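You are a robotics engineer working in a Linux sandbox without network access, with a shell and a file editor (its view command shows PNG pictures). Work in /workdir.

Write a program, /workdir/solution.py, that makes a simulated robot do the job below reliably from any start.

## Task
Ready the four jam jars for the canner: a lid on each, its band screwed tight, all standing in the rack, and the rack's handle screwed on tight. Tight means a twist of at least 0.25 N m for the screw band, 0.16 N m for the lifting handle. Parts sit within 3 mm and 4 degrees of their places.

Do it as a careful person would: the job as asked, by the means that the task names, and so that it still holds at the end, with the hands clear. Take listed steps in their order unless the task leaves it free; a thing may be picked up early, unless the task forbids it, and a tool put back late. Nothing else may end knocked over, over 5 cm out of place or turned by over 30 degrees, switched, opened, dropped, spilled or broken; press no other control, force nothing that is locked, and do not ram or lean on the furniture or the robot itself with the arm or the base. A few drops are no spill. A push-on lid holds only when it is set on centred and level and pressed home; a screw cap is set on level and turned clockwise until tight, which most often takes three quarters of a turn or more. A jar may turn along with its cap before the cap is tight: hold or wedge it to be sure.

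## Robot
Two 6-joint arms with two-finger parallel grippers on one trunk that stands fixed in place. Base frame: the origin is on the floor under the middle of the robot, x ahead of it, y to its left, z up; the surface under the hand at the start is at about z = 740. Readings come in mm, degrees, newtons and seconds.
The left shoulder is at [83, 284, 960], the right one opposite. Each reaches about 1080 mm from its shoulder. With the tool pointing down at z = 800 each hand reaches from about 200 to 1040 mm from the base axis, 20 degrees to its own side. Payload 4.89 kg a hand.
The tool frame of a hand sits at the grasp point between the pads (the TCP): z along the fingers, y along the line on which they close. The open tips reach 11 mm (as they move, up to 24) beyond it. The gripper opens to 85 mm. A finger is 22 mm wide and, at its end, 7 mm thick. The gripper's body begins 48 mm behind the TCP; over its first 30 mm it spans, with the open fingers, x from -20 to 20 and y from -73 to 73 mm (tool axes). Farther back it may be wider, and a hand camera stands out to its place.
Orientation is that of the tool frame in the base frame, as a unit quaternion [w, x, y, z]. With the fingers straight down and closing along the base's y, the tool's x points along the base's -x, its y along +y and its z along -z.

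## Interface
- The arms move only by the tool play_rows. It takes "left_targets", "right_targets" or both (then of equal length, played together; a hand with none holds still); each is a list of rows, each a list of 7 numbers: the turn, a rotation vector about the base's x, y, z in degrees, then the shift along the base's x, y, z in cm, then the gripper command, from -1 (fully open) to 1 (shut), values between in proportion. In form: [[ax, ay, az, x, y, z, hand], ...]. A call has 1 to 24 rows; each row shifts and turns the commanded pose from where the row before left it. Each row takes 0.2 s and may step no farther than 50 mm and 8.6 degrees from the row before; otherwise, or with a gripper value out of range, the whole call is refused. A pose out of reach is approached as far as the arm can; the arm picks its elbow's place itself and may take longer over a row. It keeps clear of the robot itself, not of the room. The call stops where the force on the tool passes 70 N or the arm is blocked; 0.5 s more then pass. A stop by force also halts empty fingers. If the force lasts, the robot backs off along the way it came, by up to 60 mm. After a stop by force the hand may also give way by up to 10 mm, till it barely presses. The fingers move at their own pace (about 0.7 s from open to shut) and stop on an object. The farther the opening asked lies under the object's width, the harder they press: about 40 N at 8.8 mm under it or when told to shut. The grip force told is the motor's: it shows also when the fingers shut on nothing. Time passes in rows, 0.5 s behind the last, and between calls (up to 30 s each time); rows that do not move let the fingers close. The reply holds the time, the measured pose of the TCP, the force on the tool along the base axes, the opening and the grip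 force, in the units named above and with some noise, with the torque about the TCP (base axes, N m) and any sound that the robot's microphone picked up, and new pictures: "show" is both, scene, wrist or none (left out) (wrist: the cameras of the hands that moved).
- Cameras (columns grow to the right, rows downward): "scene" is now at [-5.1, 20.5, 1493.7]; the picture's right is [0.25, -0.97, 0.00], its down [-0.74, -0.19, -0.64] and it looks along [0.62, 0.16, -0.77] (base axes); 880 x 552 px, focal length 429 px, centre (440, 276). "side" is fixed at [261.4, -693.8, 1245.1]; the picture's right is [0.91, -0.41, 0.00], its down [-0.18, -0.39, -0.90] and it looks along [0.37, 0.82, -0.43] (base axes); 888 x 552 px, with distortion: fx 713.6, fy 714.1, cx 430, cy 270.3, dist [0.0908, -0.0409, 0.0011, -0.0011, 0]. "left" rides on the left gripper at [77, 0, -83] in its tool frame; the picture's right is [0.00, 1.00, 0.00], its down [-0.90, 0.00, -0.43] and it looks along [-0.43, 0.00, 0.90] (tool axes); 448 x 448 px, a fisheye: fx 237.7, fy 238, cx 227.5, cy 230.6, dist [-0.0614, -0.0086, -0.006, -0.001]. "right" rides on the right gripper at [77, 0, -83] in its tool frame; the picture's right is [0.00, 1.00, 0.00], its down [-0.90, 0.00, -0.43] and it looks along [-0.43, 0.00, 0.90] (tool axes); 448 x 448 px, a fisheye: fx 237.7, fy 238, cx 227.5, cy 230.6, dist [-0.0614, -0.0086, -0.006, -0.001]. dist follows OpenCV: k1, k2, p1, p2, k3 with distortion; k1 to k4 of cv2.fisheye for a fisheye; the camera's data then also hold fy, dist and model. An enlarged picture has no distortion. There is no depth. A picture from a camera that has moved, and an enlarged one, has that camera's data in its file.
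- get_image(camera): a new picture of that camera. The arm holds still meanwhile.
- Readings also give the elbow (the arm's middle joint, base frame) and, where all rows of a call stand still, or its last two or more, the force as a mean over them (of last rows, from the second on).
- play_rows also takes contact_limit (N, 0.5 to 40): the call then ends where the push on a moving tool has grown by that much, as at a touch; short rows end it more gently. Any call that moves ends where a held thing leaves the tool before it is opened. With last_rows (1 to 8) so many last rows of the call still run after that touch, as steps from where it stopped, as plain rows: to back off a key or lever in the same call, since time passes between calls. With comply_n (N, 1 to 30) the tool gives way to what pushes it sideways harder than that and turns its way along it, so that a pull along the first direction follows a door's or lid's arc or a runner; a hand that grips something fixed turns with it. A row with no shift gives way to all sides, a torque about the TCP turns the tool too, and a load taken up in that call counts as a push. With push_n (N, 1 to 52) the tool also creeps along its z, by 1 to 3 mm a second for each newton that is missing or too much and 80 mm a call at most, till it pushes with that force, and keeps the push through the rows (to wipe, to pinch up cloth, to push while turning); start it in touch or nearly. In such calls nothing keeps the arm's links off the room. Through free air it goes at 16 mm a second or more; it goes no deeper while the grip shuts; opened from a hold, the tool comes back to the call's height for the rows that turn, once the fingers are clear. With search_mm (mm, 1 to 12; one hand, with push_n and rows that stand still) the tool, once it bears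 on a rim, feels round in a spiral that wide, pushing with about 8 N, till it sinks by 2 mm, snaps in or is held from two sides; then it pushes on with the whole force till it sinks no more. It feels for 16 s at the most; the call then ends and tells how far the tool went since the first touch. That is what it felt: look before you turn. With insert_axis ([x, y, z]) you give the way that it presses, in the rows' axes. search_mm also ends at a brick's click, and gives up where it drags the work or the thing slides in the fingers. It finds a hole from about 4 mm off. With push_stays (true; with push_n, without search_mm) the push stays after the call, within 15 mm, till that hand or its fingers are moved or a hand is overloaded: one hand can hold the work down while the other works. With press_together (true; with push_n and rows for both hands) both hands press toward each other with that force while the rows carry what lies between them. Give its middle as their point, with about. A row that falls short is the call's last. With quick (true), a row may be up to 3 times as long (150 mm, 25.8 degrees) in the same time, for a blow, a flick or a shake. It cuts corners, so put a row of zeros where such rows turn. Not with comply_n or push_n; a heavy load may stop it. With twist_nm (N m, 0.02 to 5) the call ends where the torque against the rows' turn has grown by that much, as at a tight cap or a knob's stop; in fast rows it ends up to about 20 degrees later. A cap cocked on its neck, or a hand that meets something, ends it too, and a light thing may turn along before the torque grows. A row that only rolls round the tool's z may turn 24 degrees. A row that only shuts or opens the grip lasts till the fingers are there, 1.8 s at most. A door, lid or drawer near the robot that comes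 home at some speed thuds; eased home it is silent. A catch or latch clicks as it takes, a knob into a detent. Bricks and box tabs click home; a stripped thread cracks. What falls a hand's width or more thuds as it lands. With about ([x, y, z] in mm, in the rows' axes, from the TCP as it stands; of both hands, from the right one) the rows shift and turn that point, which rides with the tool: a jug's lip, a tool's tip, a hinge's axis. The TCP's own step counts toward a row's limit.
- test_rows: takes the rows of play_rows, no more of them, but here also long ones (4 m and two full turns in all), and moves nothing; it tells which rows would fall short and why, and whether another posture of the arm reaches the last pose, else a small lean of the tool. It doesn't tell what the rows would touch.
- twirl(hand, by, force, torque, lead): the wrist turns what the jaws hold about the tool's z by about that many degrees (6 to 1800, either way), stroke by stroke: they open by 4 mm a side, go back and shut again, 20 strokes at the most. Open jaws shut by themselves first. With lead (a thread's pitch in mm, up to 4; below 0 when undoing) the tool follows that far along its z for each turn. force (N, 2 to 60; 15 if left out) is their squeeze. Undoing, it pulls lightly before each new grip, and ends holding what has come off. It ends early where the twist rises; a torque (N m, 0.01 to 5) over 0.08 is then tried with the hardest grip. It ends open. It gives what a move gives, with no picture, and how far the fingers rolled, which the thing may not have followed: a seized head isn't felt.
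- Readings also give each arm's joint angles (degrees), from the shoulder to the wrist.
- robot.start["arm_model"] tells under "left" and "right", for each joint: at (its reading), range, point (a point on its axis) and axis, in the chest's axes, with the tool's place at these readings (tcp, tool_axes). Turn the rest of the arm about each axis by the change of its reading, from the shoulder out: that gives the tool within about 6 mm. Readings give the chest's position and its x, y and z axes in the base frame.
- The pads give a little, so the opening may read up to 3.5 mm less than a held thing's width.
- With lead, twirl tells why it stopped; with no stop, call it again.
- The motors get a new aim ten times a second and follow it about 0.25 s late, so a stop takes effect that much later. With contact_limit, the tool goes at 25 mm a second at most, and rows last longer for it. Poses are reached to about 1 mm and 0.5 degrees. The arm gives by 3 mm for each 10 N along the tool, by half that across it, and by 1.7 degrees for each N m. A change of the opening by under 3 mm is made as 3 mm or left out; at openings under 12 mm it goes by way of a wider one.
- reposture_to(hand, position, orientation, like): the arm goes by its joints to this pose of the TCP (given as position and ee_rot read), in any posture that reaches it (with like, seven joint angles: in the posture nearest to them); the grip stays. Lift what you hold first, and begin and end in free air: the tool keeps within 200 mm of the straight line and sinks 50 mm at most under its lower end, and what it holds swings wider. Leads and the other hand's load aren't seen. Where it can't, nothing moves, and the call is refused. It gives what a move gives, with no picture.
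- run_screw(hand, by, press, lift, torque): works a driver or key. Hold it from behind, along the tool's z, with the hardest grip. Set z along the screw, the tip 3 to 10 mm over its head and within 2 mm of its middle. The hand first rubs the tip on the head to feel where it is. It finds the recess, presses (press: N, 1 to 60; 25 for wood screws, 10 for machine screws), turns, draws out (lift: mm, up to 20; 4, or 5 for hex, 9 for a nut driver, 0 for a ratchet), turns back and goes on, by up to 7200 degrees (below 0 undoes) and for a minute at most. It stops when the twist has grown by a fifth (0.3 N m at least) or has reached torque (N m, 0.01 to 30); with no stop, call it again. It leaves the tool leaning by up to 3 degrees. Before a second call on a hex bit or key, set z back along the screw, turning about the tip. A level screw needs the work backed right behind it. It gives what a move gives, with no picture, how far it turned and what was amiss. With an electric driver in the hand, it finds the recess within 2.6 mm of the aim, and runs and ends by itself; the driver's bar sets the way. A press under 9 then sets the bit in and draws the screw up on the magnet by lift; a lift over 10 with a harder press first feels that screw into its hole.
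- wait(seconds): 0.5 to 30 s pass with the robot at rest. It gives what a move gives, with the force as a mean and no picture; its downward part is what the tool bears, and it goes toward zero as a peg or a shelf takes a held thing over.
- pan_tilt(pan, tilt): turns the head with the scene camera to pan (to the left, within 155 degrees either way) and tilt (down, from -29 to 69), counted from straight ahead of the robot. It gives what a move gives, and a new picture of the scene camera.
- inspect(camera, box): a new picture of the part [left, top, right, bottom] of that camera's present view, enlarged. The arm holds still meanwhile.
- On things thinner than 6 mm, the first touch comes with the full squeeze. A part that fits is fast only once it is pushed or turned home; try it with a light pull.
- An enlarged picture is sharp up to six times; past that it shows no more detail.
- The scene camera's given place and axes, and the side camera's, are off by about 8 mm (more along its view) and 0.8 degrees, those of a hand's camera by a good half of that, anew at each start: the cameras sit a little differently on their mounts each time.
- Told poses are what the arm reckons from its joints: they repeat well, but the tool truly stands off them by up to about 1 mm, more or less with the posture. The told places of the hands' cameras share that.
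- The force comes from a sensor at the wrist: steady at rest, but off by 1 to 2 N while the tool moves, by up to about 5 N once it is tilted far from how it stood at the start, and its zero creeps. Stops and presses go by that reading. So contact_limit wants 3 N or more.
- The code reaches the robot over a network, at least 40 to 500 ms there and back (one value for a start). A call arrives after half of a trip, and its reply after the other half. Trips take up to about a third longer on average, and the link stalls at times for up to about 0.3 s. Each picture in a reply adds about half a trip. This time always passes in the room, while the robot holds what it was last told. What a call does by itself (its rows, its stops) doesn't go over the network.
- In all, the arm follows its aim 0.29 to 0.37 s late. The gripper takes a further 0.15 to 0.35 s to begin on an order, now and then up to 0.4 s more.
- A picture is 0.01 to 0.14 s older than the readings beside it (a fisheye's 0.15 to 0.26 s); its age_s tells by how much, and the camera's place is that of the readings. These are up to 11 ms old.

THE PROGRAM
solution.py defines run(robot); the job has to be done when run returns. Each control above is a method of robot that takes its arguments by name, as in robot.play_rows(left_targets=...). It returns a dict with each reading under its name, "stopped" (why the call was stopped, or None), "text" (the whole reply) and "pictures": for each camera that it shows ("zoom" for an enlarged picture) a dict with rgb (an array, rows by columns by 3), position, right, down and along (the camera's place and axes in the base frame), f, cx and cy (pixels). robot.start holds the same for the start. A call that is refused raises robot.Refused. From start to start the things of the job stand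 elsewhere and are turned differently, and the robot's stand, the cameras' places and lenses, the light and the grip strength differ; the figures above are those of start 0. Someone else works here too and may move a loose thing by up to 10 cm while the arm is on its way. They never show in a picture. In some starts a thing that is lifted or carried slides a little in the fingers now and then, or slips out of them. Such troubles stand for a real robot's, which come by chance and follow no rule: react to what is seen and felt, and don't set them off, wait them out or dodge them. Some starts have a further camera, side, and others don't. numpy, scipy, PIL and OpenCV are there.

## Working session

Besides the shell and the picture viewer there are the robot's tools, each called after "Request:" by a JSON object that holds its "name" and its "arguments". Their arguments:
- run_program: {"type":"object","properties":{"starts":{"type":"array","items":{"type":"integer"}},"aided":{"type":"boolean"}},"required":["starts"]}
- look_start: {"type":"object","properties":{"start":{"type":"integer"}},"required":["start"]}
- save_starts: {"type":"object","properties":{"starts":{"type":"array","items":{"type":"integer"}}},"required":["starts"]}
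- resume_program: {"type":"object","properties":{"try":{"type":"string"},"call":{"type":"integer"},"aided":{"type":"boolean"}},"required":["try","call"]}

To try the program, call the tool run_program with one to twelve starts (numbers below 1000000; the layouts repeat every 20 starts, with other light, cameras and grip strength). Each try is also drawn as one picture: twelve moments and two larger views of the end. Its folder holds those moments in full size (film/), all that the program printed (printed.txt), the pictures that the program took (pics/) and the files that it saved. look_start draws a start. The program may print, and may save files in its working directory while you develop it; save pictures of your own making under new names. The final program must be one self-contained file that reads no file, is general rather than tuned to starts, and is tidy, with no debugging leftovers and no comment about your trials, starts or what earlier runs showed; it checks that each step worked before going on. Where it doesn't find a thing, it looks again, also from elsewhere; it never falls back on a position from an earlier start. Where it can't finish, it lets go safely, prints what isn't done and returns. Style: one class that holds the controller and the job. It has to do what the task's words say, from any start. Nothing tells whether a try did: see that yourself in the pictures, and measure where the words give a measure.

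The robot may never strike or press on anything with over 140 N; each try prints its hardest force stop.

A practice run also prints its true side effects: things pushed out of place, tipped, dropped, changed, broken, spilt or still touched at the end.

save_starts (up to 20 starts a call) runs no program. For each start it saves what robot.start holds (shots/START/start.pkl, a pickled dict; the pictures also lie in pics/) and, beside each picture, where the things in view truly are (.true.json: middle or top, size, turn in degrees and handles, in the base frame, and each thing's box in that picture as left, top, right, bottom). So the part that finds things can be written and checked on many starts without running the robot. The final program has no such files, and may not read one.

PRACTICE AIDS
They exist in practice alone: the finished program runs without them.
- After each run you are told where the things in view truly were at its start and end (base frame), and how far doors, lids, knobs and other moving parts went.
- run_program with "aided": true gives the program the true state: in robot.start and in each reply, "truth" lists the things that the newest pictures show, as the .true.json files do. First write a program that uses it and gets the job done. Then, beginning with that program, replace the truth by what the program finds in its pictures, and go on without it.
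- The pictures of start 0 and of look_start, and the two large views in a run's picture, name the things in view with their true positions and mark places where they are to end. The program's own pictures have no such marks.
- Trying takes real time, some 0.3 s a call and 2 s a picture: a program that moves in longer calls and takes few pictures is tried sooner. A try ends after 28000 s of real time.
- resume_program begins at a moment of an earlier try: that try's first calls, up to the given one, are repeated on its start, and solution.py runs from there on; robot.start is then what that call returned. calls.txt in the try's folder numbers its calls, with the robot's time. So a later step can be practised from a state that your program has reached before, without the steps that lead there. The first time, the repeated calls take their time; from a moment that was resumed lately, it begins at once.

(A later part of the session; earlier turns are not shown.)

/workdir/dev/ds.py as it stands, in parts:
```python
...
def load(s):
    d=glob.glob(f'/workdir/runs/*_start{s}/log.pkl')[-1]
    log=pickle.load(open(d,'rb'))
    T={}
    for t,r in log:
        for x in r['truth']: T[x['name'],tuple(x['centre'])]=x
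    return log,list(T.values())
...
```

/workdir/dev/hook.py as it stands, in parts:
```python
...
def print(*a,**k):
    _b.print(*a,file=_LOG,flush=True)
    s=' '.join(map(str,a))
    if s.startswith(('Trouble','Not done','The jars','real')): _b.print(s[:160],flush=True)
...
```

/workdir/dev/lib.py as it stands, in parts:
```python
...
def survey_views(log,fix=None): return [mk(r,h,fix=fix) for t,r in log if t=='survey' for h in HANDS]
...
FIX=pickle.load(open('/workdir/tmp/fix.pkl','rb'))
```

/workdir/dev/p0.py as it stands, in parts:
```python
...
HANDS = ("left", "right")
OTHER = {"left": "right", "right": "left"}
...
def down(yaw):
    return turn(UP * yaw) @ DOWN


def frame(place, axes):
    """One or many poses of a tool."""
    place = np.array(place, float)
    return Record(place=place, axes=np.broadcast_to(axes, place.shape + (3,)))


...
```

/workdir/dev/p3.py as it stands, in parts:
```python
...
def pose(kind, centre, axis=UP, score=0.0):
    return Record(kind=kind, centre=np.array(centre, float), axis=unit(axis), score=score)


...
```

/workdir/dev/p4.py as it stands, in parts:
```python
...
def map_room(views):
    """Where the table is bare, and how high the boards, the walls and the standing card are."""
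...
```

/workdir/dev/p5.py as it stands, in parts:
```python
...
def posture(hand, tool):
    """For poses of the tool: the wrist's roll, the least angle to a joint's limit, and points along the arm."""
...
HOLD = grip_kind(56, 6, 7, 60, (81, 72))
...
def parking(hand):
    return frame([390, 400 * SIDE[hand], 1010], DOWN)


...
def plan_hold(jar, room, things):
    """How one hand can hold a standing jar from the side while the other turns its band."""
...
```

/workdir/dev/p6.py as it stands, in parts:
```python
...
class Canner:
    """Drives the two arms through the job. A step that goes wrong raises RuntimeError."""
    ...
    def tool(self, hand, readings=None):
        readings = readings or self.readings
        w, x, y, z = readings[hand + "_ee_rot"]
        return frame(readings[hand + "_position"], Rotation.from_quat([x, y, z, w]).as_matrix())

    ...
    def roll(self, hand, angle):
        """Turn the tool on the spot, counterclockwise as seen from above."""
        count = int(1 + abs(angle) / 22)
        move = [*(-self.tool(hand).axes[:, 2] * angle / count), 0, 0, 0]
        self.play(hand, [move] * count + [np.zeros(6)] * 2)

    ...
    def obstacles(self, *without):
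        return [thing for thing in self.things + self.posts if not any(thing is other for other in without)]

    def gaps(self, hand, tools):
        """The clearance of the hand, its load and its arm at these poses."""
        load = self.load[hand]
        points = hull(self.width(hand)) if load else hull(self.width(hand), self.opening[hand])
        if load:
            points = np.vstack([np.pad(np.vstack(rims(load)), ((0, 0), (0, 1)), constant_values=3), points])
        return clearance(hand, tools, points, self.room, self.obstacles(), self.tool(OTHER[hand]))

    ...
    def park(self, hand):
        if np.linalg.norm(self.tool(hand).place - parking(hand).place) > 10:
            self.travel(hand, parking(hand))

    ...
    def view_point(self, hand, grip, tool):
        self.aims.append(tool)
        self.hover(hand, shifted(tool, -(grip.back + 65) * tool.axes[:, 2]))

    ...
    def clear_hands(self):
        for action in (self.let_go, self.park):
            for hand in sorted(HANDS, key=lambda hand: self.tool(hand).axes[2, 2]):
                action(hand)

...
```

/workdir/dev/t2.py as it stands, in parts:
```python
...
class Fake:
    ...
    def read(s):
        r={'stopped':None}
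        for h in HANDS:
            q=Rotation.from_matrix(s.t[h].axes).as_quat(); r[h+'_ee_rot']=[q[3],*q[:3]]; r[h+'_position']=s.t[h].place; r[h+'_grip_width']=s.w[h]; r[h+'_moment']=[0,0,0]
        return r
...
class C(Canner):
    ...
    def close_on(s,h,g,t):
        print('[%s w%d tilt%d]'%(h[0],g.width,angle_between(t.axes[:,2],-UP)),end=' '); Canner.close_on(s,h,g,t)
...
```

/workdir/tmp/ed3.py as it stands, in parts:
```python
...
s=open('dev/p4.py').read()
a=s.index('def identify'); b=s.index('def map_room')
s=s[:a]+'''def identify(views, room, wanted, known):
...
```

View /workdir/runs/018_start210/film.png

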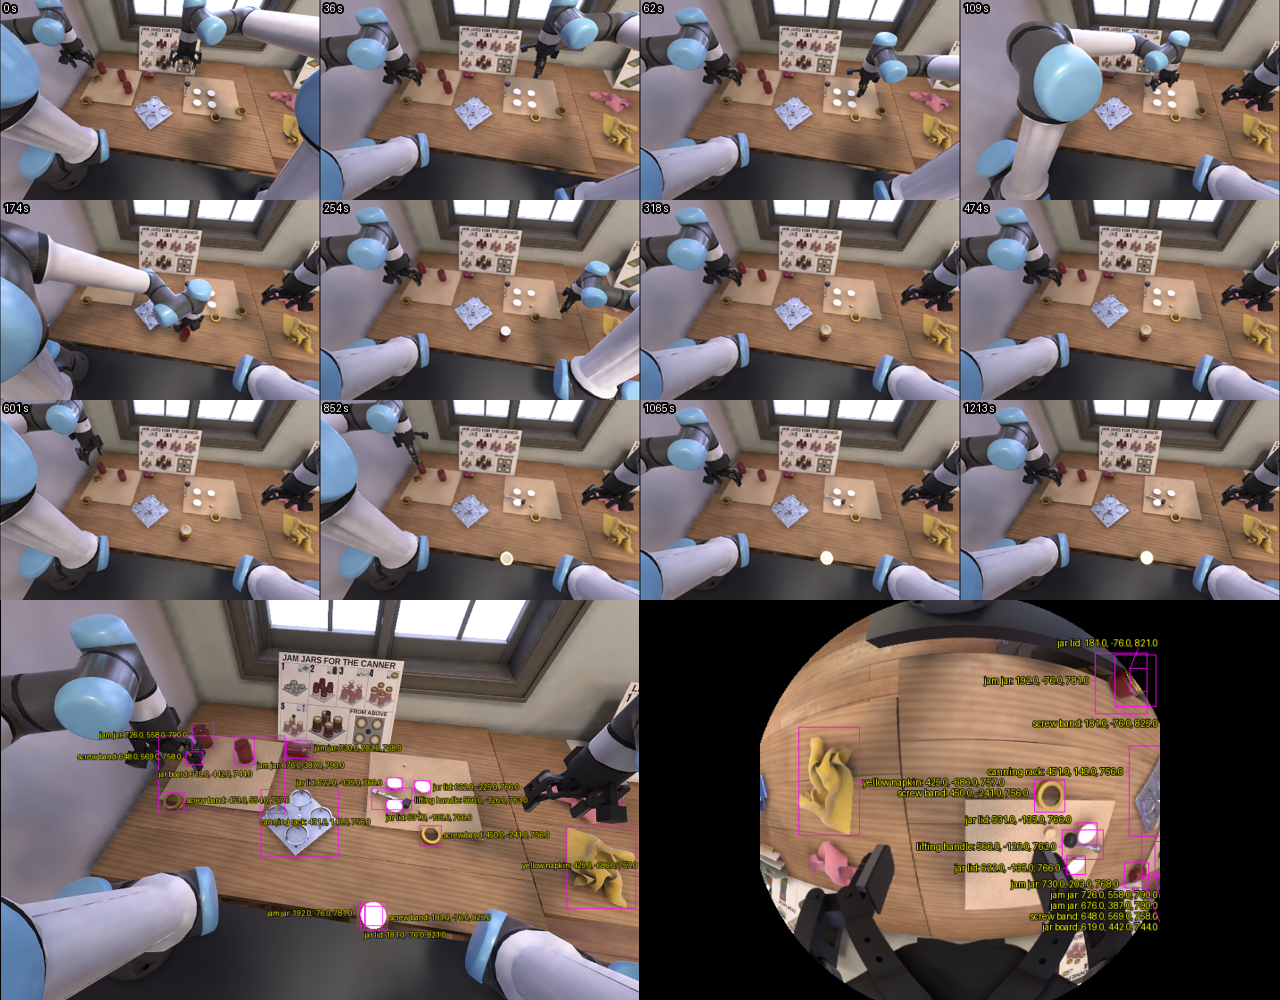

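```bash
cd /workdir && cat dev/lib.py dev/t2.py | head -120; python3 - <<'E'
import pickle,sys
sys.path.insert(0,'dev')
from lib import *
np.set_printoptions(precision=2,suppress=True,linewidth=200)
M=pickle.load(open('runs/018_start210/meta.pkl','rb'))
for m in M:
    if m['n'] in (119,118,117,150,186,219,255):
        t=frame(m['tool']['place'],m['tool']['axes'])
        p=posture(m['hand'],t)
        print(m['n'],m['hand'],t.place,'z',t.axes[:,2],'x',t.axes[:,0],'roll',p.roll,'margin',p.margin)
        print(p.points.round(0).tolist())
E
```

```text
import sys,os,time; sys.path.insert(0,'/workdir/dev')
from ds import *
for f in ('p0','p1','p2','p3','p4','p5'):
    if os.path.exists(f'/workdir/dev/{f}.py'): exec(compile(open(f'/workdir/dev/{f}.py').read(),f+'.py','exec'))
np.set_printoptions(precision=2,suppress=True,linewidth=200)
def tool_of(r,h):
    q=r[h+'_ee_rot']; return Record(place=np.array(r[h+'_position']),axes=Rotation.from_quat([q[1],q[2],q[3],q[0]]).as_matrix())
def mk(r,h,cam=None,fix=None,wood=None):
    v=make_view(r['pictures'][cam or h],h,tool_of(r,h),r[h+'_grip_width'],np.zeros(6) if fix is None else fix[h],wood); v.rgb=r['pictures'][cam or h]['rgb']; return v
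def survey_views(log,fix=None): return [mk(r,h,fix=fix) for t,r in log if t=='survey' for h in HANDS]
def save(ims,n,name='a'):
    ims=list(ims)
    while len(ims)%n: ims.append(0*ims[0])
    cv2.imwrite(f'/workdir/tmp/{name}.png',np.vstack([np.hstack(ims[i:i+n]) for i in range(0,len(ims),n)]))
KIND={'jam jar':'jar','jar lid':'lid','screw band':'band','lifting handle':'handle','canning rack':'rack'}
def draw(v,th,k=1,col=(0,255,0),im=None):
    if im is None: im=cv2.resize(v.rgb[:,:,::-1],None,fx=k,fy=k,interpolation=cv2.INTER_CUBIC)
    L=outline(th.kind,th.centre[None],th.axis[None],v); px,o,l=L.pixels,L.outward,L.length
    for u,n,w in zip(px[0],o[0],l[0]):
        if w>0:
            u=(u+.5)*k-.5; t=n[::-1]*[1,-1]*2.5
            cv2.line(im,tuple(((u-t)*16).astype(int)),tuple(((u+t)*16).astype(int)),col,1,cv2.LINE_AA,4)
    return im
FIX=pickle.load(open('/workdir/tmp/fix.pkl','rb'))
# offline planning check on true layouts, with a kinematic fake robot
exec(open('/workdir/dev/lib.py').read())
exec(compile(open('/workdir/dev/p6.py').read(),'p6.py','exec'))
W=pickle.load(open('/workdir/tmp/world.pkl','rb')); RES=pickle.load(open('/workdir/tmp/res.pkl','rb'))
class Fake:
    Refused=KeyboardInterrupt
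    def __init__(s):
        s.t={'left':frame([600,374,1083],DOWN),'right':frame([537,-160,1088],DOWN)}; s.w=dict.fromkeys(HANDS,85.); s.clock=0; s.start=s.read(); s.m=0
    def read(s):
        r={'stopped':None}
        for h in HANDS:
            q=Rotation.from_matrix(s.t[h].axes).as_quat(); r[h+'_ee_rot']=[q[3],*q[:3]]; r[h+'_position']=s.t[h].place; r[h+'_grip_width']=s.w[h]; r[h+'_moment']=[0,0,0]
        return r
    def play_rows(s,**k):
        h='left' if 'left_targets' in k else 'right'; rows=np.array(k[h+'_targets'])
        for r in rows:
            assert np.linalg.norm(r[3:6])<=5 and (np.linalg.norm(r[:3])<=8.6 or not r[3:6].any())
            s.t[h]=frame(s.t[h].place+10*r[3:6],turn(r[:3])@s.t[h].axes)
            if posture(h,s.t[h]).margin<-4: print('   LIMIT',h,s.t[h].place,posture(h,s.t[h]).margin)
            s.clock+=max(.2,np.linalg.norm(r[3:6])*10/25*('contact_limit' in k))
        s.clock+=.8
        if not s.c.load[h]: s.w[h]=(1-rows[-1,6])*42.5
        return s.read()
class C(Canner):
    def look(s,h,t): pass
    def look_at_load(s,h): pass
    def fit_load(s,h): return s.load[h]
    def shut(s,h,g): s.opening[h]=g.shut; s.robot.w[h]=g.width; s.readings.update(s.robot.read())
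    def screw(s,h,p,g,st,sw): print('sweep',sw,end=' '); s.back_out(h,g)
    def lower(s,h,goal,tool,a,p):
        r=Canner.lower(s,h,goal,tool,a,0); return 0
    def close_on(s,h,g,t):
        print('[%s w%d tilt%d]'%(h[0],g.width,angle_between(t.axes[:,2],-UP)),end=' '); Canner.close_on(s,h,g,t)
    def set_aside(s,t): print('ASIDE',t[0].kind,end=' '); return Canner.set_aside(s,t)
for st in [int(a) for a in sys.argv[1:]] or STARTS:
    log,T=load(st); room=map_room(survey_views(log,FIX[st])); f=Fake(); c=C(f); f.c=c; c.room=room; t0=time.time()
    th=[]
    for x in sorted(RES[st],key=lambda x:-x.score):
        if not any(o.kind==x.kind and level_distance(o.centre,x.centre)<30 for o in th):
            t=min((t for t in T if KIND.get(t['name'])==x.kind),key=lambda t:level_distance(x.centre,t['centre']))
            if x.kind!='rack':
                x.centre=np.array(t['centre'])
                if t['tilt']<2: x.axis=UP
            th.append(x)
    for t in T:
        if t['name']=='jar lid' and not any(o.kind=='lid' and level_distance(o.centre,t['centre'])<30 for o in th): th.append(pose('lid',t['centre']))
    if os.environ.get('FLIP'):
        for k,dy in (('lid',-120),('band',150)):
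            x=[o for o in th if o.kind==k][0]; sp=free_spots(room,th)[0]; x.axis=-UP; x.centre=sp+[30,dy,lowest(k,-UP)]
    c.things=th; c.posts=[pose('post',l.centre) for l in c.all('lid')]
    print('START',st,len(th))
    try:
        n=0
        while c.step() and n<40: n+=1; print('|',end=' ')
        c.clear_hands()
    except RuntimeError as e:
        import traceback; print('FAIL',e,[ (x.name,x.lineno) for x in traceback.extract_tb(e.__traceback__)])
    print('\n  ',c.undone(),'station',c.station,'sim %.0f cpu %.0f'%(f.clock,time.time()-t0))
117 right [ 396.5 -166.2  824.4] z [-0.63  0.72 -0.28] x [-0.17  0.22  0.96] roll 14.989755003758315 margin 35.26594624657773
[[499.0, -463.0, 985.0], [469.0, -461.0, 1032.0], [439.0, -459.0, 1079.0], [409.0, -456.0, 1127.0], [380.0, -454.0, 1174.0], [350.0, -451.0, 1221.0], [320.0, -449.0, 1269.0], [290.0, -447.0, 1316.0], [306.0, -313.0, 1316.0], [260.0, -308.0, 1245.0], [213.0, -303.0, 1174.0], [506.0, -400.0, 985.0], [513.0, -337.0, 985.0], [531.0, -339.0, 938.0], [549.0, -341.0, 891.0], [524.0, -312.0, 880.0]]
119 right [ 358.7 -198.8  824.2] z [-0.63  0.72 -0.28] x [-0.17  0.22  0.96] roll 12.841651855442388 margin 28.4962929894716
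[[453.0, -492.0, 985.0], [426.0, -488.0, 1034.0], [400.0, -483.0, 1083.0], [373.0, -479.0, 1133.0], [347.0, -475.0, 1182.0], [320.0, -470.0, 1231.0], [293.0, -466.0, 1280.0], [267.0, -462.0, 1329.0], [293.0, -330.0, 1329.0], [252.0, -322.0, 1255.0], [210.0, -314.0, 1181.0], [465.0, -430.0, 985.0], [478.0, -367.0, 985.0], [495.0, -371.0, 938.0], [512.0, -374.0, 891.0], [486.0, -345.0, 880.0]]
150 right [ 344.3 -200.2  812.6] z [-0.25  0.95 -0.17] x [-0.06  0.16  0.98] roll 10.75819708036498 margin 11.567068209510893
[[328.0, -535.0, 951.0], [316.0, -531.0, 1005.0], [304.0, -527.0, 1060.0], [293.0, -522.0, 1114.0], [281.0, -518.0, 1169.0], [269.0, -514.0, 1224.0], [257.0, -509.0, 1278.0], [245.0, -505.0, 1333.0], [301.0, -383.0, 1333.0], [264.0, -366.0, 1258.0], [227.0, -349.0, 1184.0], [354.0, -477.0, 951.0], [381.0, -420.0, 951.0], [393.0, -425.0, 902.0], [405.0, -431.0, 854.0], [395.0, -393.0, 847.0]]
186 left [407.6  18.7 831.7] z [-0.7  -0.64 -0.32] x [-0.25 -0.19  0.95] roll 22.068887704706714 margin 27.788531596774277
[[556.0, 307.0, 995.0], [522.0, 315.0, 1038.0], [487.0, 324.0, 1081.0], [452.0, 332.0, 1125.0], [417.0, 341.0, 1168.0], [383.0, 349.0, 1211.0], [348.0, 358.0, 1254.0], [313.0, 366.0, 1297.0], [285.0, 235.0, 1297.0], [235.0, 246.0, 1230.0], [184.0, 257.0, 1162.0], [543.0, 245.0, 995.0], [530.0, 183.0, 995.0], [554.0, 178.0, 952.0], [578.0, 172.0, 908.0], [550.0, 147.0, 896.0]]
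219 right [ 347.7 -200.3  812. ] z [-0.27  0.95 -0.17] x [-0.06  0.16  0.99] roll 10.823727909331774 margin 13.170381890556115
[[339.0, -535.0, 950.0], [327.0, -531.0, 1004.0], [314.0, -526.0, 1058.0], [301.0, -522.0, 1113.0], [289.0, -517.0, 1167.0], [276.0, -513.0, 1222.0], [263.0, -508.0, 1276.0], [251.0, -504.0, 1330.0], [305.0, -381.0, 1330.0], [267.0, -365.0, 1256.0], [228.0, -348.0, 1182.0], [365.0, -477.0, 950.0], [390.0, -419.0, 950.0], [402.0, -424.0, 901.0], [414.0, -429.0, 853.0], [403.0, -392.0, 846.0]]
255 left [364.5  51.9 831.1] z [-0.39 -0.87 -0.3 ] x [-0.15 -0.26  0.95] roll 36.60723949684228 margin 14.901259617863964
[[401.0, 393.0, 978.0], [379.0, 395.0, 1030.0], [358.0, 398.0, 1082.0], [336.0, 400.0, 1133.0], [314.0, 402.0, 1185.0], [293.0, 404.0, 1237.0], [271.0, 407.0, 1288.0], [250.0, 409.0, 1340.0], [242.0, 275.0, 1340.0], [204.0, 277.0, 1264.0], [166.0, 280.0, 1188.0], [397.0, 330.0, 978.0], [393.0, 266.0, 978.0], [426.0, 264.0, 941.0], [459.0, 263.0, 903.0], [444.0, 228.0, 891.0]]
```

```bash
cd /workdir && cat > dev/t3.py <<'E'
src=open('/workdir/dev/t2.py').read().split("for st in [int(a)")[0]
exec(src)
st=110; log,T=load(st); room=map_room(survey_views(log,FIX[st])); f=Fake(); c=C(f); f.c=c; c.room=room
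print([(t['name'],t['centre']) for t in T if 'rack' in t['name']])
R=[x for x in RES[st] if x.kind=='rack'][0]; print(R)
th=[R,pose('banded',[309.8,-68.7,781]),pose('jar',[726,558,790]),pose('jar',[676,385,790]),pose('lid',[532.8,-135,766]),pose('lid',[623,-135,766]),pose('lid',[623,-225,766]),pose('band',[450,-242,757]),pose('handle',[593,-60,810])]
c.things=th; c.station=np.array([308,-66,740.])
f.t={'left':parking('left'),'right':frame([760,-130,1080],down(-90))}; c.readings.update(f.read())
fol=Canner.follow
def follow(s,h,path,rest=0,**o):
    g=s.gaps(h,path); a=posture(h,path)
    print('follow',h,len(path.place),path.place[0],'->',path.place[-1],'z',path.axes[-1][:,2],'mingap %.1f at %d'%(g.min(),g.argmin()),'margin %.1f'%a.margin.min(),'roll',a.roll[0].round(),a.roll[-1].round())
    if os.environ.get('V'):
        for i in range(len(g)): print('     ',path.place[i],path.axes[i][:,2],g[i].round(1),a.margin[i].round(),a.roll[i].round())
    return fol(s,h,path,rest,**o)
C.follow=follow
for k in range(4):
    hold=plan_hold(th[1],room,c.obstacles(th[1])); print('HOLD',hold.hand,hold.tool.place,hold.tool.axes[:,2],hold.lean,hold.worth,hold.sweep)
    c.park(OTHER[hold.hand]); c.opening[hold.hand]=85.
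    c.view_point(hold.hand,HOLD,hold.tool)
    try: c.close_on(hold.hand,HOLD,hold.tool)
    except RuntimeError as e: print(e)
    room.failed+=c.aims; c.aims=[]
    f.w=dict.fromkeys(HANDS,85.); c.readings.update(f.read())
    c.clear_hands()
E
python3 dev/t3.py
```

```text
[('canning rack', [441.0, 125.0, 756.0])]
namespace(kind='rack', centre=array([439.84, 122.99, 740.  ]), axis=array([0.68, 0.73, 0.  ]), score=np.float64(1.430989888065256))
HOLD right [313.15 -81.19 789.05] [-0.26  0.95 -0.16] 81.0 51.71416435622543 295
follow right 14 [ 760. -130. 1080.] -> [ 345.1  -200.44  808.6 ] z [-0.26  0.95 -0.16] mingap 27.3 at 13 margin 12.3 roll 102.0 11.0
[r w56 tilt80] follow right 3 [ 345.1  -200.44  808.6 ] -> [ 328.48 -138.43  798.43] z [-0.26  0.95 -0.16] mingap 26.7 at 1 margin 9.4 roll 11.0 15.0
follow right 13 [ 328.48 -138.43  798.43] -> [313.15 -81.19 789.05] z [-0.26  0.95 -0.16] mingap 7.2 at 11 margin 7.7 roll 15.0 23.0
follow right 8 [313.15 -81.19 789.05] -> [ 328.48 -138.43  798.43] z [-0.26  0.95 -0.16] mingap 10.5 at 0 margin 7.7 roll 23.0 15.0
follow right 15 [ 328.48 -138.43  798.43] -> [ 390. -400. 1010.] z [-0.  0. -1.] mingap 26.8 at 0 margin 9.4 roll 15.0 -20.0
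HOLD right [313.15 -81.19 789.05] [-0.26  0.95 -0.16] 81.0 41.5249150493578 295
follow right 15 [ 390. -400. 1010.] -> [ 345.1  -200.44  808.6 ] z [-0.26  0.95 -0.16] mingap 27.3 at 14 margin 12.3 roll -20.0 11.0
[r w56 tilt80] follow right 3 [ 345.1  -200.44  808.6 ] -> [ 328.48 -138.43  798.43] z [-0.26  0.95 -0.16] mingap 26.7 at 1 margin 9.4 roll 11.0 15.0
follow right 13 [ 328.48 -138.43  798.43] -> [313.15 -81.19 789.05] z [-0.26  0.95 -0.16] mingap 7.2 at 11 margin 7.7 roll 15.0 23.0
follow right 7 [313.15 -81.19 789.05] -> [ 328.48 -138.43  798.43] z [-0.26  0.95 -0.16] mingap 10.5 at 0 margin 7.7 roll 23.0 15.0
follow right 15 [ 328.48 -138.43  798.43] -> [ 390. -400. 1010.] z [-0.  0. -1.] mingap 26.8 at 0 margin 9.4 roll 15.0 -20.0
HOLD left [316.03 -57.92 791.05] [-0.48 -0.82 -0.31] 72.0 37.925617038075764 110
follow left 13 [ 390.  400. 1010.] -> [375.47  45.04 829.67] z [-0.48 -0.82 -0.31] mingap 26.6 at 12 margin 18.1 roll -20.0 34.0
[l w56 tilt71] follow left 3 [375.47  45.04 829.67] -> [344.56  -8.5  809.59] z [-0.48 -0.82 -0.31] mingap 6.6 at 2 margin 12.6 roll 34.0 45.0
follow left 13 [344.56  -8.5  809.59] -> [316.03 -57.92 791.05] z [-0.48 -0.82 -0.31] mingap 4.5 at 10 margin 8.5 roll 45.0 61.0
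follow left 8 [316.03 -57.92 791.05] -> [344.56  -8.5  809.59] z [-0.48 -0.82 -0.31] mingap 4.6 at 1 margin 8.5 roll 61.0 45.0
follow left 13 [344.56  -8.5  809.59] -> [ 390.  400. 1010.] z [ 0.  0. -1.] mingap 6.6 at 0 margin 12.6 roll 45.0 -20.0
HOLD right [313.15 -81.19 789.05] [-0.26  0.95 -0.16] 81.0 34.39244053455046 295
follow right 15 [ 390. -400. 1010.] -> [ 345.1  -200.44  808.6 ] z [-0.26  0.95 -0.16] mingap 27.3 at 14 margin 12.3 roll -20.0 11.0
[r w56 tilt80] follow right 3 [ 345.1  -200.44  808.6 ] -> [ 328.48 -138.43  798.43] z [-0.26  0.95 -0.16] mingap 26.7 at 1 margin 9.4 roll 11.0 15.0
follow right 13 [ 328.48 -138.43  798.43] -> [313.15 -81.19 789.05] z [-0.26  0.95 -0.16] mingap 7.2 at 11 margin 7.7 roll 15.0 23.0
follow right 8 [313.15 -81.19 789.05] -> [ 328.48 -138.43  798.43] z [-0.26  0.95 -0.16] mingap 10.5 at 0 margin 7.7 roll 23.0 15.0
follow right 15 [ 328.48 -138.43  798.43] -> [ 390. -400. 1010.] z [-0.  0. -1.] mingap 26.8 at 0 margin 9.4 roll 15.0 -20.0
```

```bash
cd /workdir && cp solution.py tmp/solution_018.py && cat > solution.py <<'E'
def run(robot):
    print(robot.start['text'])
    for c in ('scene','right','left'):
        robot.get_image(camera=c)
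E
grep -n "STOP" runs/018_start*/log.txt | cut -c1-260 | awk -F'STOP' '{print $2}' | cut -c1-60 | sort | uniq -c | sort -rn | head -20
```

```text
      4  stopped in row 2 (right hand): it sank and bears again, or 
      2  stopped in row 4 (right hand): the held thing left the tool
```

Request:
{"name": "resume_program", "arguments": {"try": "018_start210", "call": 155, "aided": true}}

```text
start 210: the program ran to its end; ended at 383 s after 3 calls; force stops 0; side effects: none; picture: runs/019_start210/film.png
truly, at the start (base frame, mm): canning rack middle [441.0, 125.0, 756.0], turned -43.0 degrees; jam jar middle [572.0, 315.0, 790.0], turned -70.0 degrees; jar lid middle [532.0, -135.0, 766.0], turned -90.0 degrees; jam jar middle [726.0, 558.0, 790.0], turned 93.0 degrees; jar lid middle [532.0, -225.0, 766.0], turned -90.0 degrees; jam jar middle [676.0, 387.0, 790.0], turned 52.0 degrees; jar lid middle [622.0, -135.0, 766.0], turned -90.0 degrees; jam jar middle [730.0, 203.0, 768.0], turned 177.0 degrees; jar lid middle [622.0, -225.0, 766.0], turned -90.0 degrees; screw band middle [648.0, 569.0, 758.0], turned -107.0 degrees; screw band middle [453.0, 554.0, 757.0], turned -1.0 degrees; screw band middle [514.0, -396.0, 758.0], turned -175.0 degrees; screw band middle [450.0, -241.0, 756.0], turned -145.0 degrees; lifting handle middle [593.0, -60.0, 810.0], turned 144.0 degrees; jar board middle [619.0, 442.0, 744.0], turned -90.0 degrees; lid board middle [622.0, -225.0, 750.0], turned -90.0 degrees
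truly, at the end (base frame, mm): canning rack middle [435.0, 122.0, 756.0], turned -46.0 degrees; jam jar middle [309.0, -67.0, 781.0], turned -115.0 degrees; jar lid middle [532.0, -135.0, 766.0], turned -90.0 degrees; jam jar middle [726.0, 558.0, 790.0], turned 93.0 degrees; jar lid middle [309.0, -67.0, 822.0], turned -60.0 degrees; jam jar middle [676.0, 387.0, 790.0], turned 52.0 degrees; jar lid middle [622.0, -135.0, 766.0], turned -90.0 degrees; jam jar middle [730.0, 203.0, 768.0], turned 177.0 degrees; jar lid middle [622.0, -225.0, 766.0], turned -90.0 degrees; screw band middle [648.0, 569.0, 758.0], turned -107.0 degrees; screw band middle [453.0, 554.0, 757.0], turned -1.0 degrees; screw band middle [309.0, -67.0, 826.0], turned -131.0 degrees; screw band middle [450.0, -241.0, 756.0], turned -145.0 degrees; lifting handle middle [593.0, -60.0, 810.0], turned 144.0 degrees; lid board middle [622.0, -225.0, 750.0], turned -90.0 degrees; jar board middle [619.0, 442.0, 744.0], turned -90.0 degrees
clock: 381.9
left_position: [390.0, 399.4, 1009.6]
left_ee_rot: [-0.002, -0.001, 1.0, -0.001]
left_wrist_force: [-0.4, -0.1, -0.2]
left_moment: [0.01, -0.05, 0.01]
left_grip_width: 85.2
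left_grasp_force: 0.0
left_joint angles: [-20.4, -24.7, 0.0, 128.6, 103.7, 90.0, -20.3]
left_elbow: [-104.2, 351.8, 1346.2]
right_position: [357.6, -16.4, 797.5]
right_ee_rot: [-0.598, -0.291, 0.704, -0.248]
right_wrist_force: [-5.1, -0.3, -2.0]
right_moment: [-0.17, 0.09, 0.43]
right_grip_width: 70.0
right_grasp_force: 0.1
right_joint angles: [40.4, 63.7, 0.0, 59.2, 42.2, 94.6, -0.7]
right_elbow: [346.2, -168.0, 1148.0]
right joints allow a turn about the tool's z of: [170.0, -170.0]
chest position: [-0.2, -0.1, 960.0]
chest axes: [[1.0, 0.0, 0.0001], [0.0, 1.0, 0.0001], [-0.0001, -0.0001, 1.0]]
head pan, tilt: [8.8, 53.3]
stopped in row 3 (right hand): the force on the tool changed by as much as was asked; the commanded pose now lies on the row's line, as far along as the tool got
```

```bash
cd /workdir && cp tmp/solution_018.py solution.py; grep -v "    turn\|  ref\|  load\|  grip" runs/018_start211/log.txt | cut -c1-200 | awk '/RAISED/{c++} c>=1 || /PUT_ON lid/' | sed -n '1,110p'
```

```text
 132 #76 PUT_ON lid
 464 #223 PUT_ON lid
 512 #250 PUT_ON lid
 774 #381 PUT_ON lid
 864 #429 RAISED [('step', 1559), ('put_on', 1461), ('leave', 1314), ('look', 1119)] ['band[294.5  -1.9 825.4] t0 s0.50', 'band[305.5  -2.7 809.5] t12 s0.65', 'band[304.3  -1.5 810.1] t0 s0.54']
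Trouble: the band is not where it was
 915 #455 stock missing [] 
     rack[564.1  94.2 740. ] t0 s1.41
     closed[610.7  49.2 790.2] t3 s1.63
     closed[520.6 138.3 788.8] t6 s1.20
     lidded[299.7 -11.  779.7] t1 s1.29
     jar[397.5 239.7 767.6] t89 s1.14
     lid[ 602.  -235.2  764.9] t7 s1.30
     band[ 560.7 -306.   756.2] t1 s1.64
     band[260.5 -84.3 753.4] t30 s1.21
     handle[ 693.4 -356.7  810.9] t1 s0.95
 915 #455 PUT_ON band
 946 #458   look l band[259.1 -74.3 757.5] t0 s1.10 d [-1.4 10.1  4.1] n2  ERR[-1.9 -0.3  8.5]/t180
 954 #462 RAISED [('step', 1559), ('put_on', 1456), ('bring', 1369), ('fetch', 1279), ('take', 1253), ('close_on', 1231)] ['band[259.1 -74.3 757.5] t0 s1.10', 'band[259.1 -74.3 757.5] t0 s1.10']
Trouble: the left hand met something on its way in
1008 #490 stock missing [] 
     rack[563.6  95.1 740. ] t0 s1.35
     closed[610.6  49.3 789.5] t2 s1.66
     closed[519.4 138.3 788.7] t6 s1.21
     lidded[299.8 -10.6 780.5] t1 s1.27
     jar[397.8 239.6 767.4] t91 s1.12
     lid[ 602.1 -235.4  765.3] t7 s1.33
     band[ 560.8 -306.   755.8] t2 s1.66
     band[260.1 -84.5 753.1] t30 s1.21
     handle[ 693.3 -356.3  811.3] t0 s0.92
1008 #490 PUT_ON band
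1035 #492   look r band[ 557.6 -304.3  757.5] t0 s1.53 d [-3.2  1.8  1.7] n1  ERR[ 1.6 -1.3 -0.5]/t0
1054 #503   look r lidded[305.5  -3.6 781. ] t0 s1.27 d [5.7 6.9 0.5] n2  ERR[ 1.5 -1.6 -0. ]/t0
1062 #508   lower r band 5.7 F [-0.5, -0.1, -0.3] touch
1068 #512   look r band[304.6  -2.9 824.8] t0 s1.64 d [-0.9  0.7 -1.2] n1  ERR[ 0.6 -0.9 -1.2]/t0
1068 #512 TIGHTEN 
1075 #514   look r banded[304.8  -3.8 781. ] t0 s1.11 d [-0.7 -0.2  0. ] n1  ERR[ 0.8 -1.8 -0. ]/t0
1118 #519   look l band[303.7  -1.1 826.2] t0 s1.66 d [-1.2  2.8  0.2] n1  ERR[-0.3  0.9  0.2]/t0
1185 #548   look l band[303.5  -1.8 820.1] t0 s1.64 d [-0.2 -0.7  0.1] n1  ERR[-0.5  0.2  0.1]/t0
1190 #550 TO_RACK 
1196 #553   look l closed[303.4  -1.5 781. ] t0 s1.59 d [-0.1  0.2  0. ] n1  ERR[-0.6  0.5 -0. ]/t0
1214 #564   look l rack[571.3  97.3 740. ] t0 s1.15 d [7.7 2.2 0. ] n2  ERR[ 1.3 -0.7  0. ]/t0
1226 #569   lower l closed 0.0 F [1.1, -0.2, -2.3] touch
1231 #573   look l closed[525.   52.9 789. ] t0 s1.62 d [-1.3  0.6 -0. ] n1  ERR[-0.   0.9 -0. ]/t0
1231 #573 TO_STATION 
1248 #579   look r jar[400.9 237.2 767.9] t87 s0.80 d [ 3.  -2.4  0.5] n2  ERR[ 7.9 -1.8 -0.1]/t90
1273 #591   lower r jar 10.2 F [2.4, 1.2, -5.8] touch
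1279 #595   look r jar[306.4  46.1 785.3] t32 s0.85 d [  6.4 -15.9   4.3] n2  ERR[  6.4 -16.9   4.3]/t180
1279 #595 TO_STATION 
1284 #597   look r jar[300.4  61.9 797.3] t0 s1.34 d [-6.  15.8 12. ] n2  ERR[ 0.4 -1.1 16.3]/t180
1291 #601   look r jar[300.   61.9 790. ] t0 s0.76 d [-0.4  0.1 -7.3] n2  ERR[ 0.  -1.1  9. ]/t180
1310 #610   lower r jar 8.9 F [-0.5, -0.6, -2.9] touch
1318 #616   look r jar[300.   62.2 790. ] t0 s0.72 d [0.  0.2 9. ] n3  ERR[ 0.  -1.8  9. ]/t180
1318 #616 PUT_ON lid
1324 #618   look r lid[ 600.2 -235.2  766. ] t0 s1.35 d [-1.9  0.1  0.7] n1  ERR[ 0.2 -1.2 -0. ]/t0
1328 #620   look r lid[ 600.2 -235.2  766. ] t0 s1.38 d [-0.   0.1  0. ] n1  ERR[ 0.2 -1.2 -0. ]/t0
1344 #629   look r jar[301.   61.3 795. ] t0 s1.28 d [ 0.9 -0.8  5. ] n1  ERR[ 1.  -2.7 14. ]/t180
1349 #632   lower r lid -2.3 F [-0.2, -0.8, -0.6] NO TOUCH
1354 #636   look r lid[301.3  59.1 827.8] t0 s1.46 d [ 0.3 -2.3 -8.3] n2  ERR[ 0.3 -1.9  0.7]/t0
1354 #636 PUT_ON lid
1363 #639   look l lid[300.7  61.6 826.8] t0 s1.42 d [-0.5  2.5 -1. ] n1  ERR[-0.3  0.6 -0.2]/t0
1377 #648   look l jar[300.   64.1 796.1] t0 s1.19 d [-1.   2.8  1.1] n1  ERR[-0.   0.1 15.1]/t180
1386 #653   lower l lid -1.9 F [0.7, -0.2, -1.2] NO TOUCH
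1391 #657   look l lid[300.4  64.8 827.9] t0 s1.42 d [ 0.5  0.7 -9.3] n2  ERR[0.4 0.8 0.9]/t0
1391 #657 PUT_ON lid
1394 #659   look l lid[300.6  64.4 826.9] t0 s1.41 d [ 0.1 -0.4 -0.9] n1  ERR[ 0.6  0.4 -0.1]/t0
1411 #670   look l jar[299.8  64.  794.5] t0 s1.32 d [-0.2 -0.1 -1.7] n1  ERR[-0.2  0.  13.5]/t180
1419 #675   lower l lid -1.9 F [0.6, -0.4, -1.0] NO TOUCH
1424 #679   look l lid[299.7  63.5 827.1] t0 s1.45 d [-0.1 -0.6 -8.3] n2  ERR[0.7 0.5 0.1]/t0
1424 #679 PUT_ON lid
1428 #681   look l lid[299.4  63.6 827. ] t0 s1.44 d [-0.3  0.1 -0.2] n1  ERR[ 0.4  0.6 -0. ]/t0
1442 #690   look l jar[300.1  64.  797. ] t0 s1.33 d [ 0.2 -0.   2.5] n1  ERR[ 0.1  0.  16. ]/t180
1450 #695   lower l lid -1.4 F [0.7, -0.1, -0.5] NO TOUCH
1455 #699   look l lid[300.1  63.8 826.7] t0 s1.46 d [  0.1  -0.2 -11.3] n2  ERR[ 0.1  0.9 -0.3]/t0
1455 #699 PUT_ON lid
1458 #701   look l lid[299.9  63.9 827. ] t0 s1.45 d [-0.2  0.   0.2] n1  ERR[-0.1  0.9 -0. ]/t0
1472 #710   look l jar[299.9  64.  796. ] t0 s1.31 d [-0.1  0.  -1. ] n1  ERR[-0.1  0.  15. ]/t180
1481 #715   lower l lid -1.8 F [0.7, 0.0, -0.8] NO TOUCH
1486 #719   look l lid[301.1  63.6 826.8] t0 s1.44 d [  1.1  -0.4 -10.2] n2  ERR[ 0.1  0.6 -0.2]/t0
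1486 #719 PUT_ON lid
1489 #721   look l lid[301.6  63.7 826.9] t0 s1.44 d [0.5 0.1 0.1] n1  ERR[ 0.6  0.7 -0.1]/t0
1502 #729   look l jar[299.9  64.1 796.4] t0 s1.31 d [0.  0.1 0.3] n1  ERR[-0.1  0.1 15.4]/t180
1511 #734   lower l lid -1.6 F [0.8, -0.6, -0.9] NO TOUCH
1516 #738   look l lid[298.7  64.6 827.1] t0 s1.45 d [ -1.2   0.5 -10.2] n2  ERR[-0.3  0.6  0.2]/t0
1516 #738 PUT_ON lid
1519 #740   look l lid[298.5  64.3 826.8] t0 s1.44 d [-0.3 -0.2 -0.3] n1  ERR[-0.5  0.3 -0.2]/t0
1534 #749   look l jar[300.1  64.3 796.8] t0 s1.32 d [0.2 0.2 0.4] n1  ERR[ 0.1  0.3 15.8]/t180
1542 #754   lower l lid -1.8 F [0.8, -0.1, -0.9] NO TOUCH
1547 #758   look l lid[298.5  64.3 826.8] t0 s1.45 d [ -1.7  -0.  -10.9] n2  ERR[-0.5  0.3 -0.2]/t0
1547 #758 PUT_ON lid
1550 #760   look l lid[298.5  64.4 827.2] t0 s1.44 d [0.  0.1 0.4] n1  ERR[-0.5  0.4  0.2]/t0
1565 #769   look l jar[300.3  64.1 797. ] t0 s1.31 d [ 0.2 -0.2  0.3] n1  ERR[ 0.3  0.1 16. ]/t180
1573 #774   lower l lid -1.9 F [0.9, -0.5, -1.0] NO TOUCH
1578 #778   look l lid[300.1  63.6 827. ] t0 s1.45 d [ -0.2  -0.5 -11. ] n2  ERR[0.1 0.6 0. ]/t0
1578 #778 PUT_ON lid
1581 #780   look l lid[300.3  63.4 827. ] t0 s1.45 d [ 0.1 -0.2 -0. ] n1  ERR[0.3 0.4 0. ]/t0
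1593 #787   look l jar[300.1  64.  796.8] t0 s1.32 d [-0.2 -0.1 -0.2] n1  ERR[ 0.1 -0.  15.8]/t180
1601 #792   lower l lid -1.8 F [0.3, 0.3, -0.5] NO TOUCH
1606 #796   look l lid[300.1  64.4 826.8] t0 s1.45 d [  0.    0.5 -11. ] n2  ERR[ 0.1  0.4 -0.2]/t0
1606 #796 PUT_ON lid
1610 #798   look l lid[300.2  64.2 826.7] t0 s1.44 d [ 0.  -0.2 -0.2] n1  ERR[ 0.2  0.2 -0.3]/t0
1627 #809   look l jar[300.   64.1 796.8] t0 s1.33 d [-0.1  0.1 -0. ] n1  ERR[ 0.   0.1 15.8]/t180
1636 #814   lower l lid -1.4 F [0.7, 0.0, -0.9] NO TOUCH
1640 #818   look l lid[300.1  63.8 827. ] t0 s1.46 d [  0.1  -0.3 -10.8] n2  ERR[ 0.1  0.8 -0. ]/t0
1640 #818 PUT_ON lid
1644 #820   look l lid[300.1  63.8 827.1] t0 s1.44 d [0.  0.  0.1] n1  ERR[0.1 0.8 0.1]/t0
1660 #831   look l jar[300.   64.1 796.9] t0 s1.31 d [0.  0.  0.1] n1  ERR[ 0.   0.1 15.9]/t180
1666 #834   lower l lid -1.9 F [1.0, -0.2, -0.8] NO TOUCH
1671 #838   look l lid[299.6  63.8 827. ] t0 s1.45 d [ -0.4  -0.3 -10.8] n2  ERR[ 0.6 -0.2  0. ]/t0
1671 #838 PUT_ON lid
```

```bash
cd /workdir; cat dev/meta.py; grep -n "#41[0-9] \|#42[0-9] " runs/018_start211/log.txt | cut -c1-200; python3 dev/meta.py 018_start211 577 579 597 421 429 458
```

```text
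exec(open('/workdir/dev/lib.py').read())
import json
def metas(run):
    d=glob.glob(f'/workdir/runs/{run}*')[0]; M=pickle.load(open(d+'/meta.pkl','rb')); F=sorted(glob.glob(d+'/pics/*_zoom.png'),key=lambda f:int(os.path.basename(f).split('_')[0]))
    assert len(F)==len(M),(len(F),len(M))
    for m,f in zip(M,F): m['file']=f
    return M
def view_of(m):
    pic=dict(m['pic'],rgb=cv2.imread(m['file'])[:,:,::-1].copy())
    v=make_view(pic,m['hand'],Record(**m['tool']),m['width'],m['fix'],m['wood'],[p for b in m['behind'] for p in rims(Record(**b),2)]); v.rgb=pic['rgb']; return v,Record(**m['thing'])
def shown(v,th,col=(0,255,0)):
    im=v.rgb[:,:,::-1].copy(); im[v.free<.5]=im[v.free<.5]//2+np.uint8([60,0,0]); im=draw(v,th,col=col,im=im)
    return np.pad(im,((0,448-im.shape[0]),(0,448-im.shape[1]),(0,0)))
if __name__=='__main__':
    M=metas(sys.argv[1]); ims=[]
    for m in M:
        if m['n'] in map(int,sys.argv[2:]):
            v,th=view_of(m); f=locate(th,[v]); print(m['n'],th.kind,th.centre,f.centre-th.centre,'%.1f'%angle_between(f.axis,th.axis),'%.2f'%f.score,m['wood'])
            ims+= [shown(v,f)]
    save(ims,min(4,len(ims)))
148: 841 #416   grip l w 56.7 tilt 20 off [ 0.1 -0.9 -0.6] F [1.0, -0.5, -1.5]
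149: 841 #417   ref [-2.9  0.4  5.9] 2.0deg s0.55  TRUE[ 1.6  0.  -0.4]/t16
150: 848 #420   look l lidded[304.1  -2.5 781. ] t0 s1.31 d [1.  1.5 0. ] n1  ERR[ 0.1 -0.5 -0. ]/t0
151: 848 #421   load l band slide [-13.8   0.8   4.8] 14.2deg s0.55/0.64 USED  TRUE[0.3 0.1 0.1]/t2
152: 853 #423   lower l band 14.2 F [0.6, -0.1, -3.2] touch
153: 864 #429 RAISED [('step', 1559), ('put_on', 1461), ('leave', 1314), ('look', 1119)] ['band[294.5  -1.9 825.4] t0 s0.50', 'band[305.5  -2.7 809.5] t12 s0.65', 'band[304.3  -1.5 810.1] t0 s0.54']
421 band [326.21  39.18 870.23] [0.28 0.81 0.15] 0.2 0.52 [ 4.9   0.34 -0.01]
429 band [305.48  -2.7  809.52] [-0.84  1.62  0.1 ] 11.9 0.56 [ 4.9   0.34 -0.01]
458 band [260.47 -84.34 753.39] [-1.38 10.06  4.11] 30.2 1.10 [ 5.    0.32 -0.  ]
577 jar [397.85 239.63 767.36] [ 2.86 -2.14  0.35] 2.9 0.87 [ 5.13  0.33 -0.  ]
579 jar [400.7  237.48 767.71] [-0.48 -0.34  1.14] 2.4 0.86 [ 5.13  0.33 -0.  ]
597 jar [306.4   46.09 785.29] [-6.   15.78 11.97] 32.2 1.08 [ 5.13  0.33 -0.  ]
```

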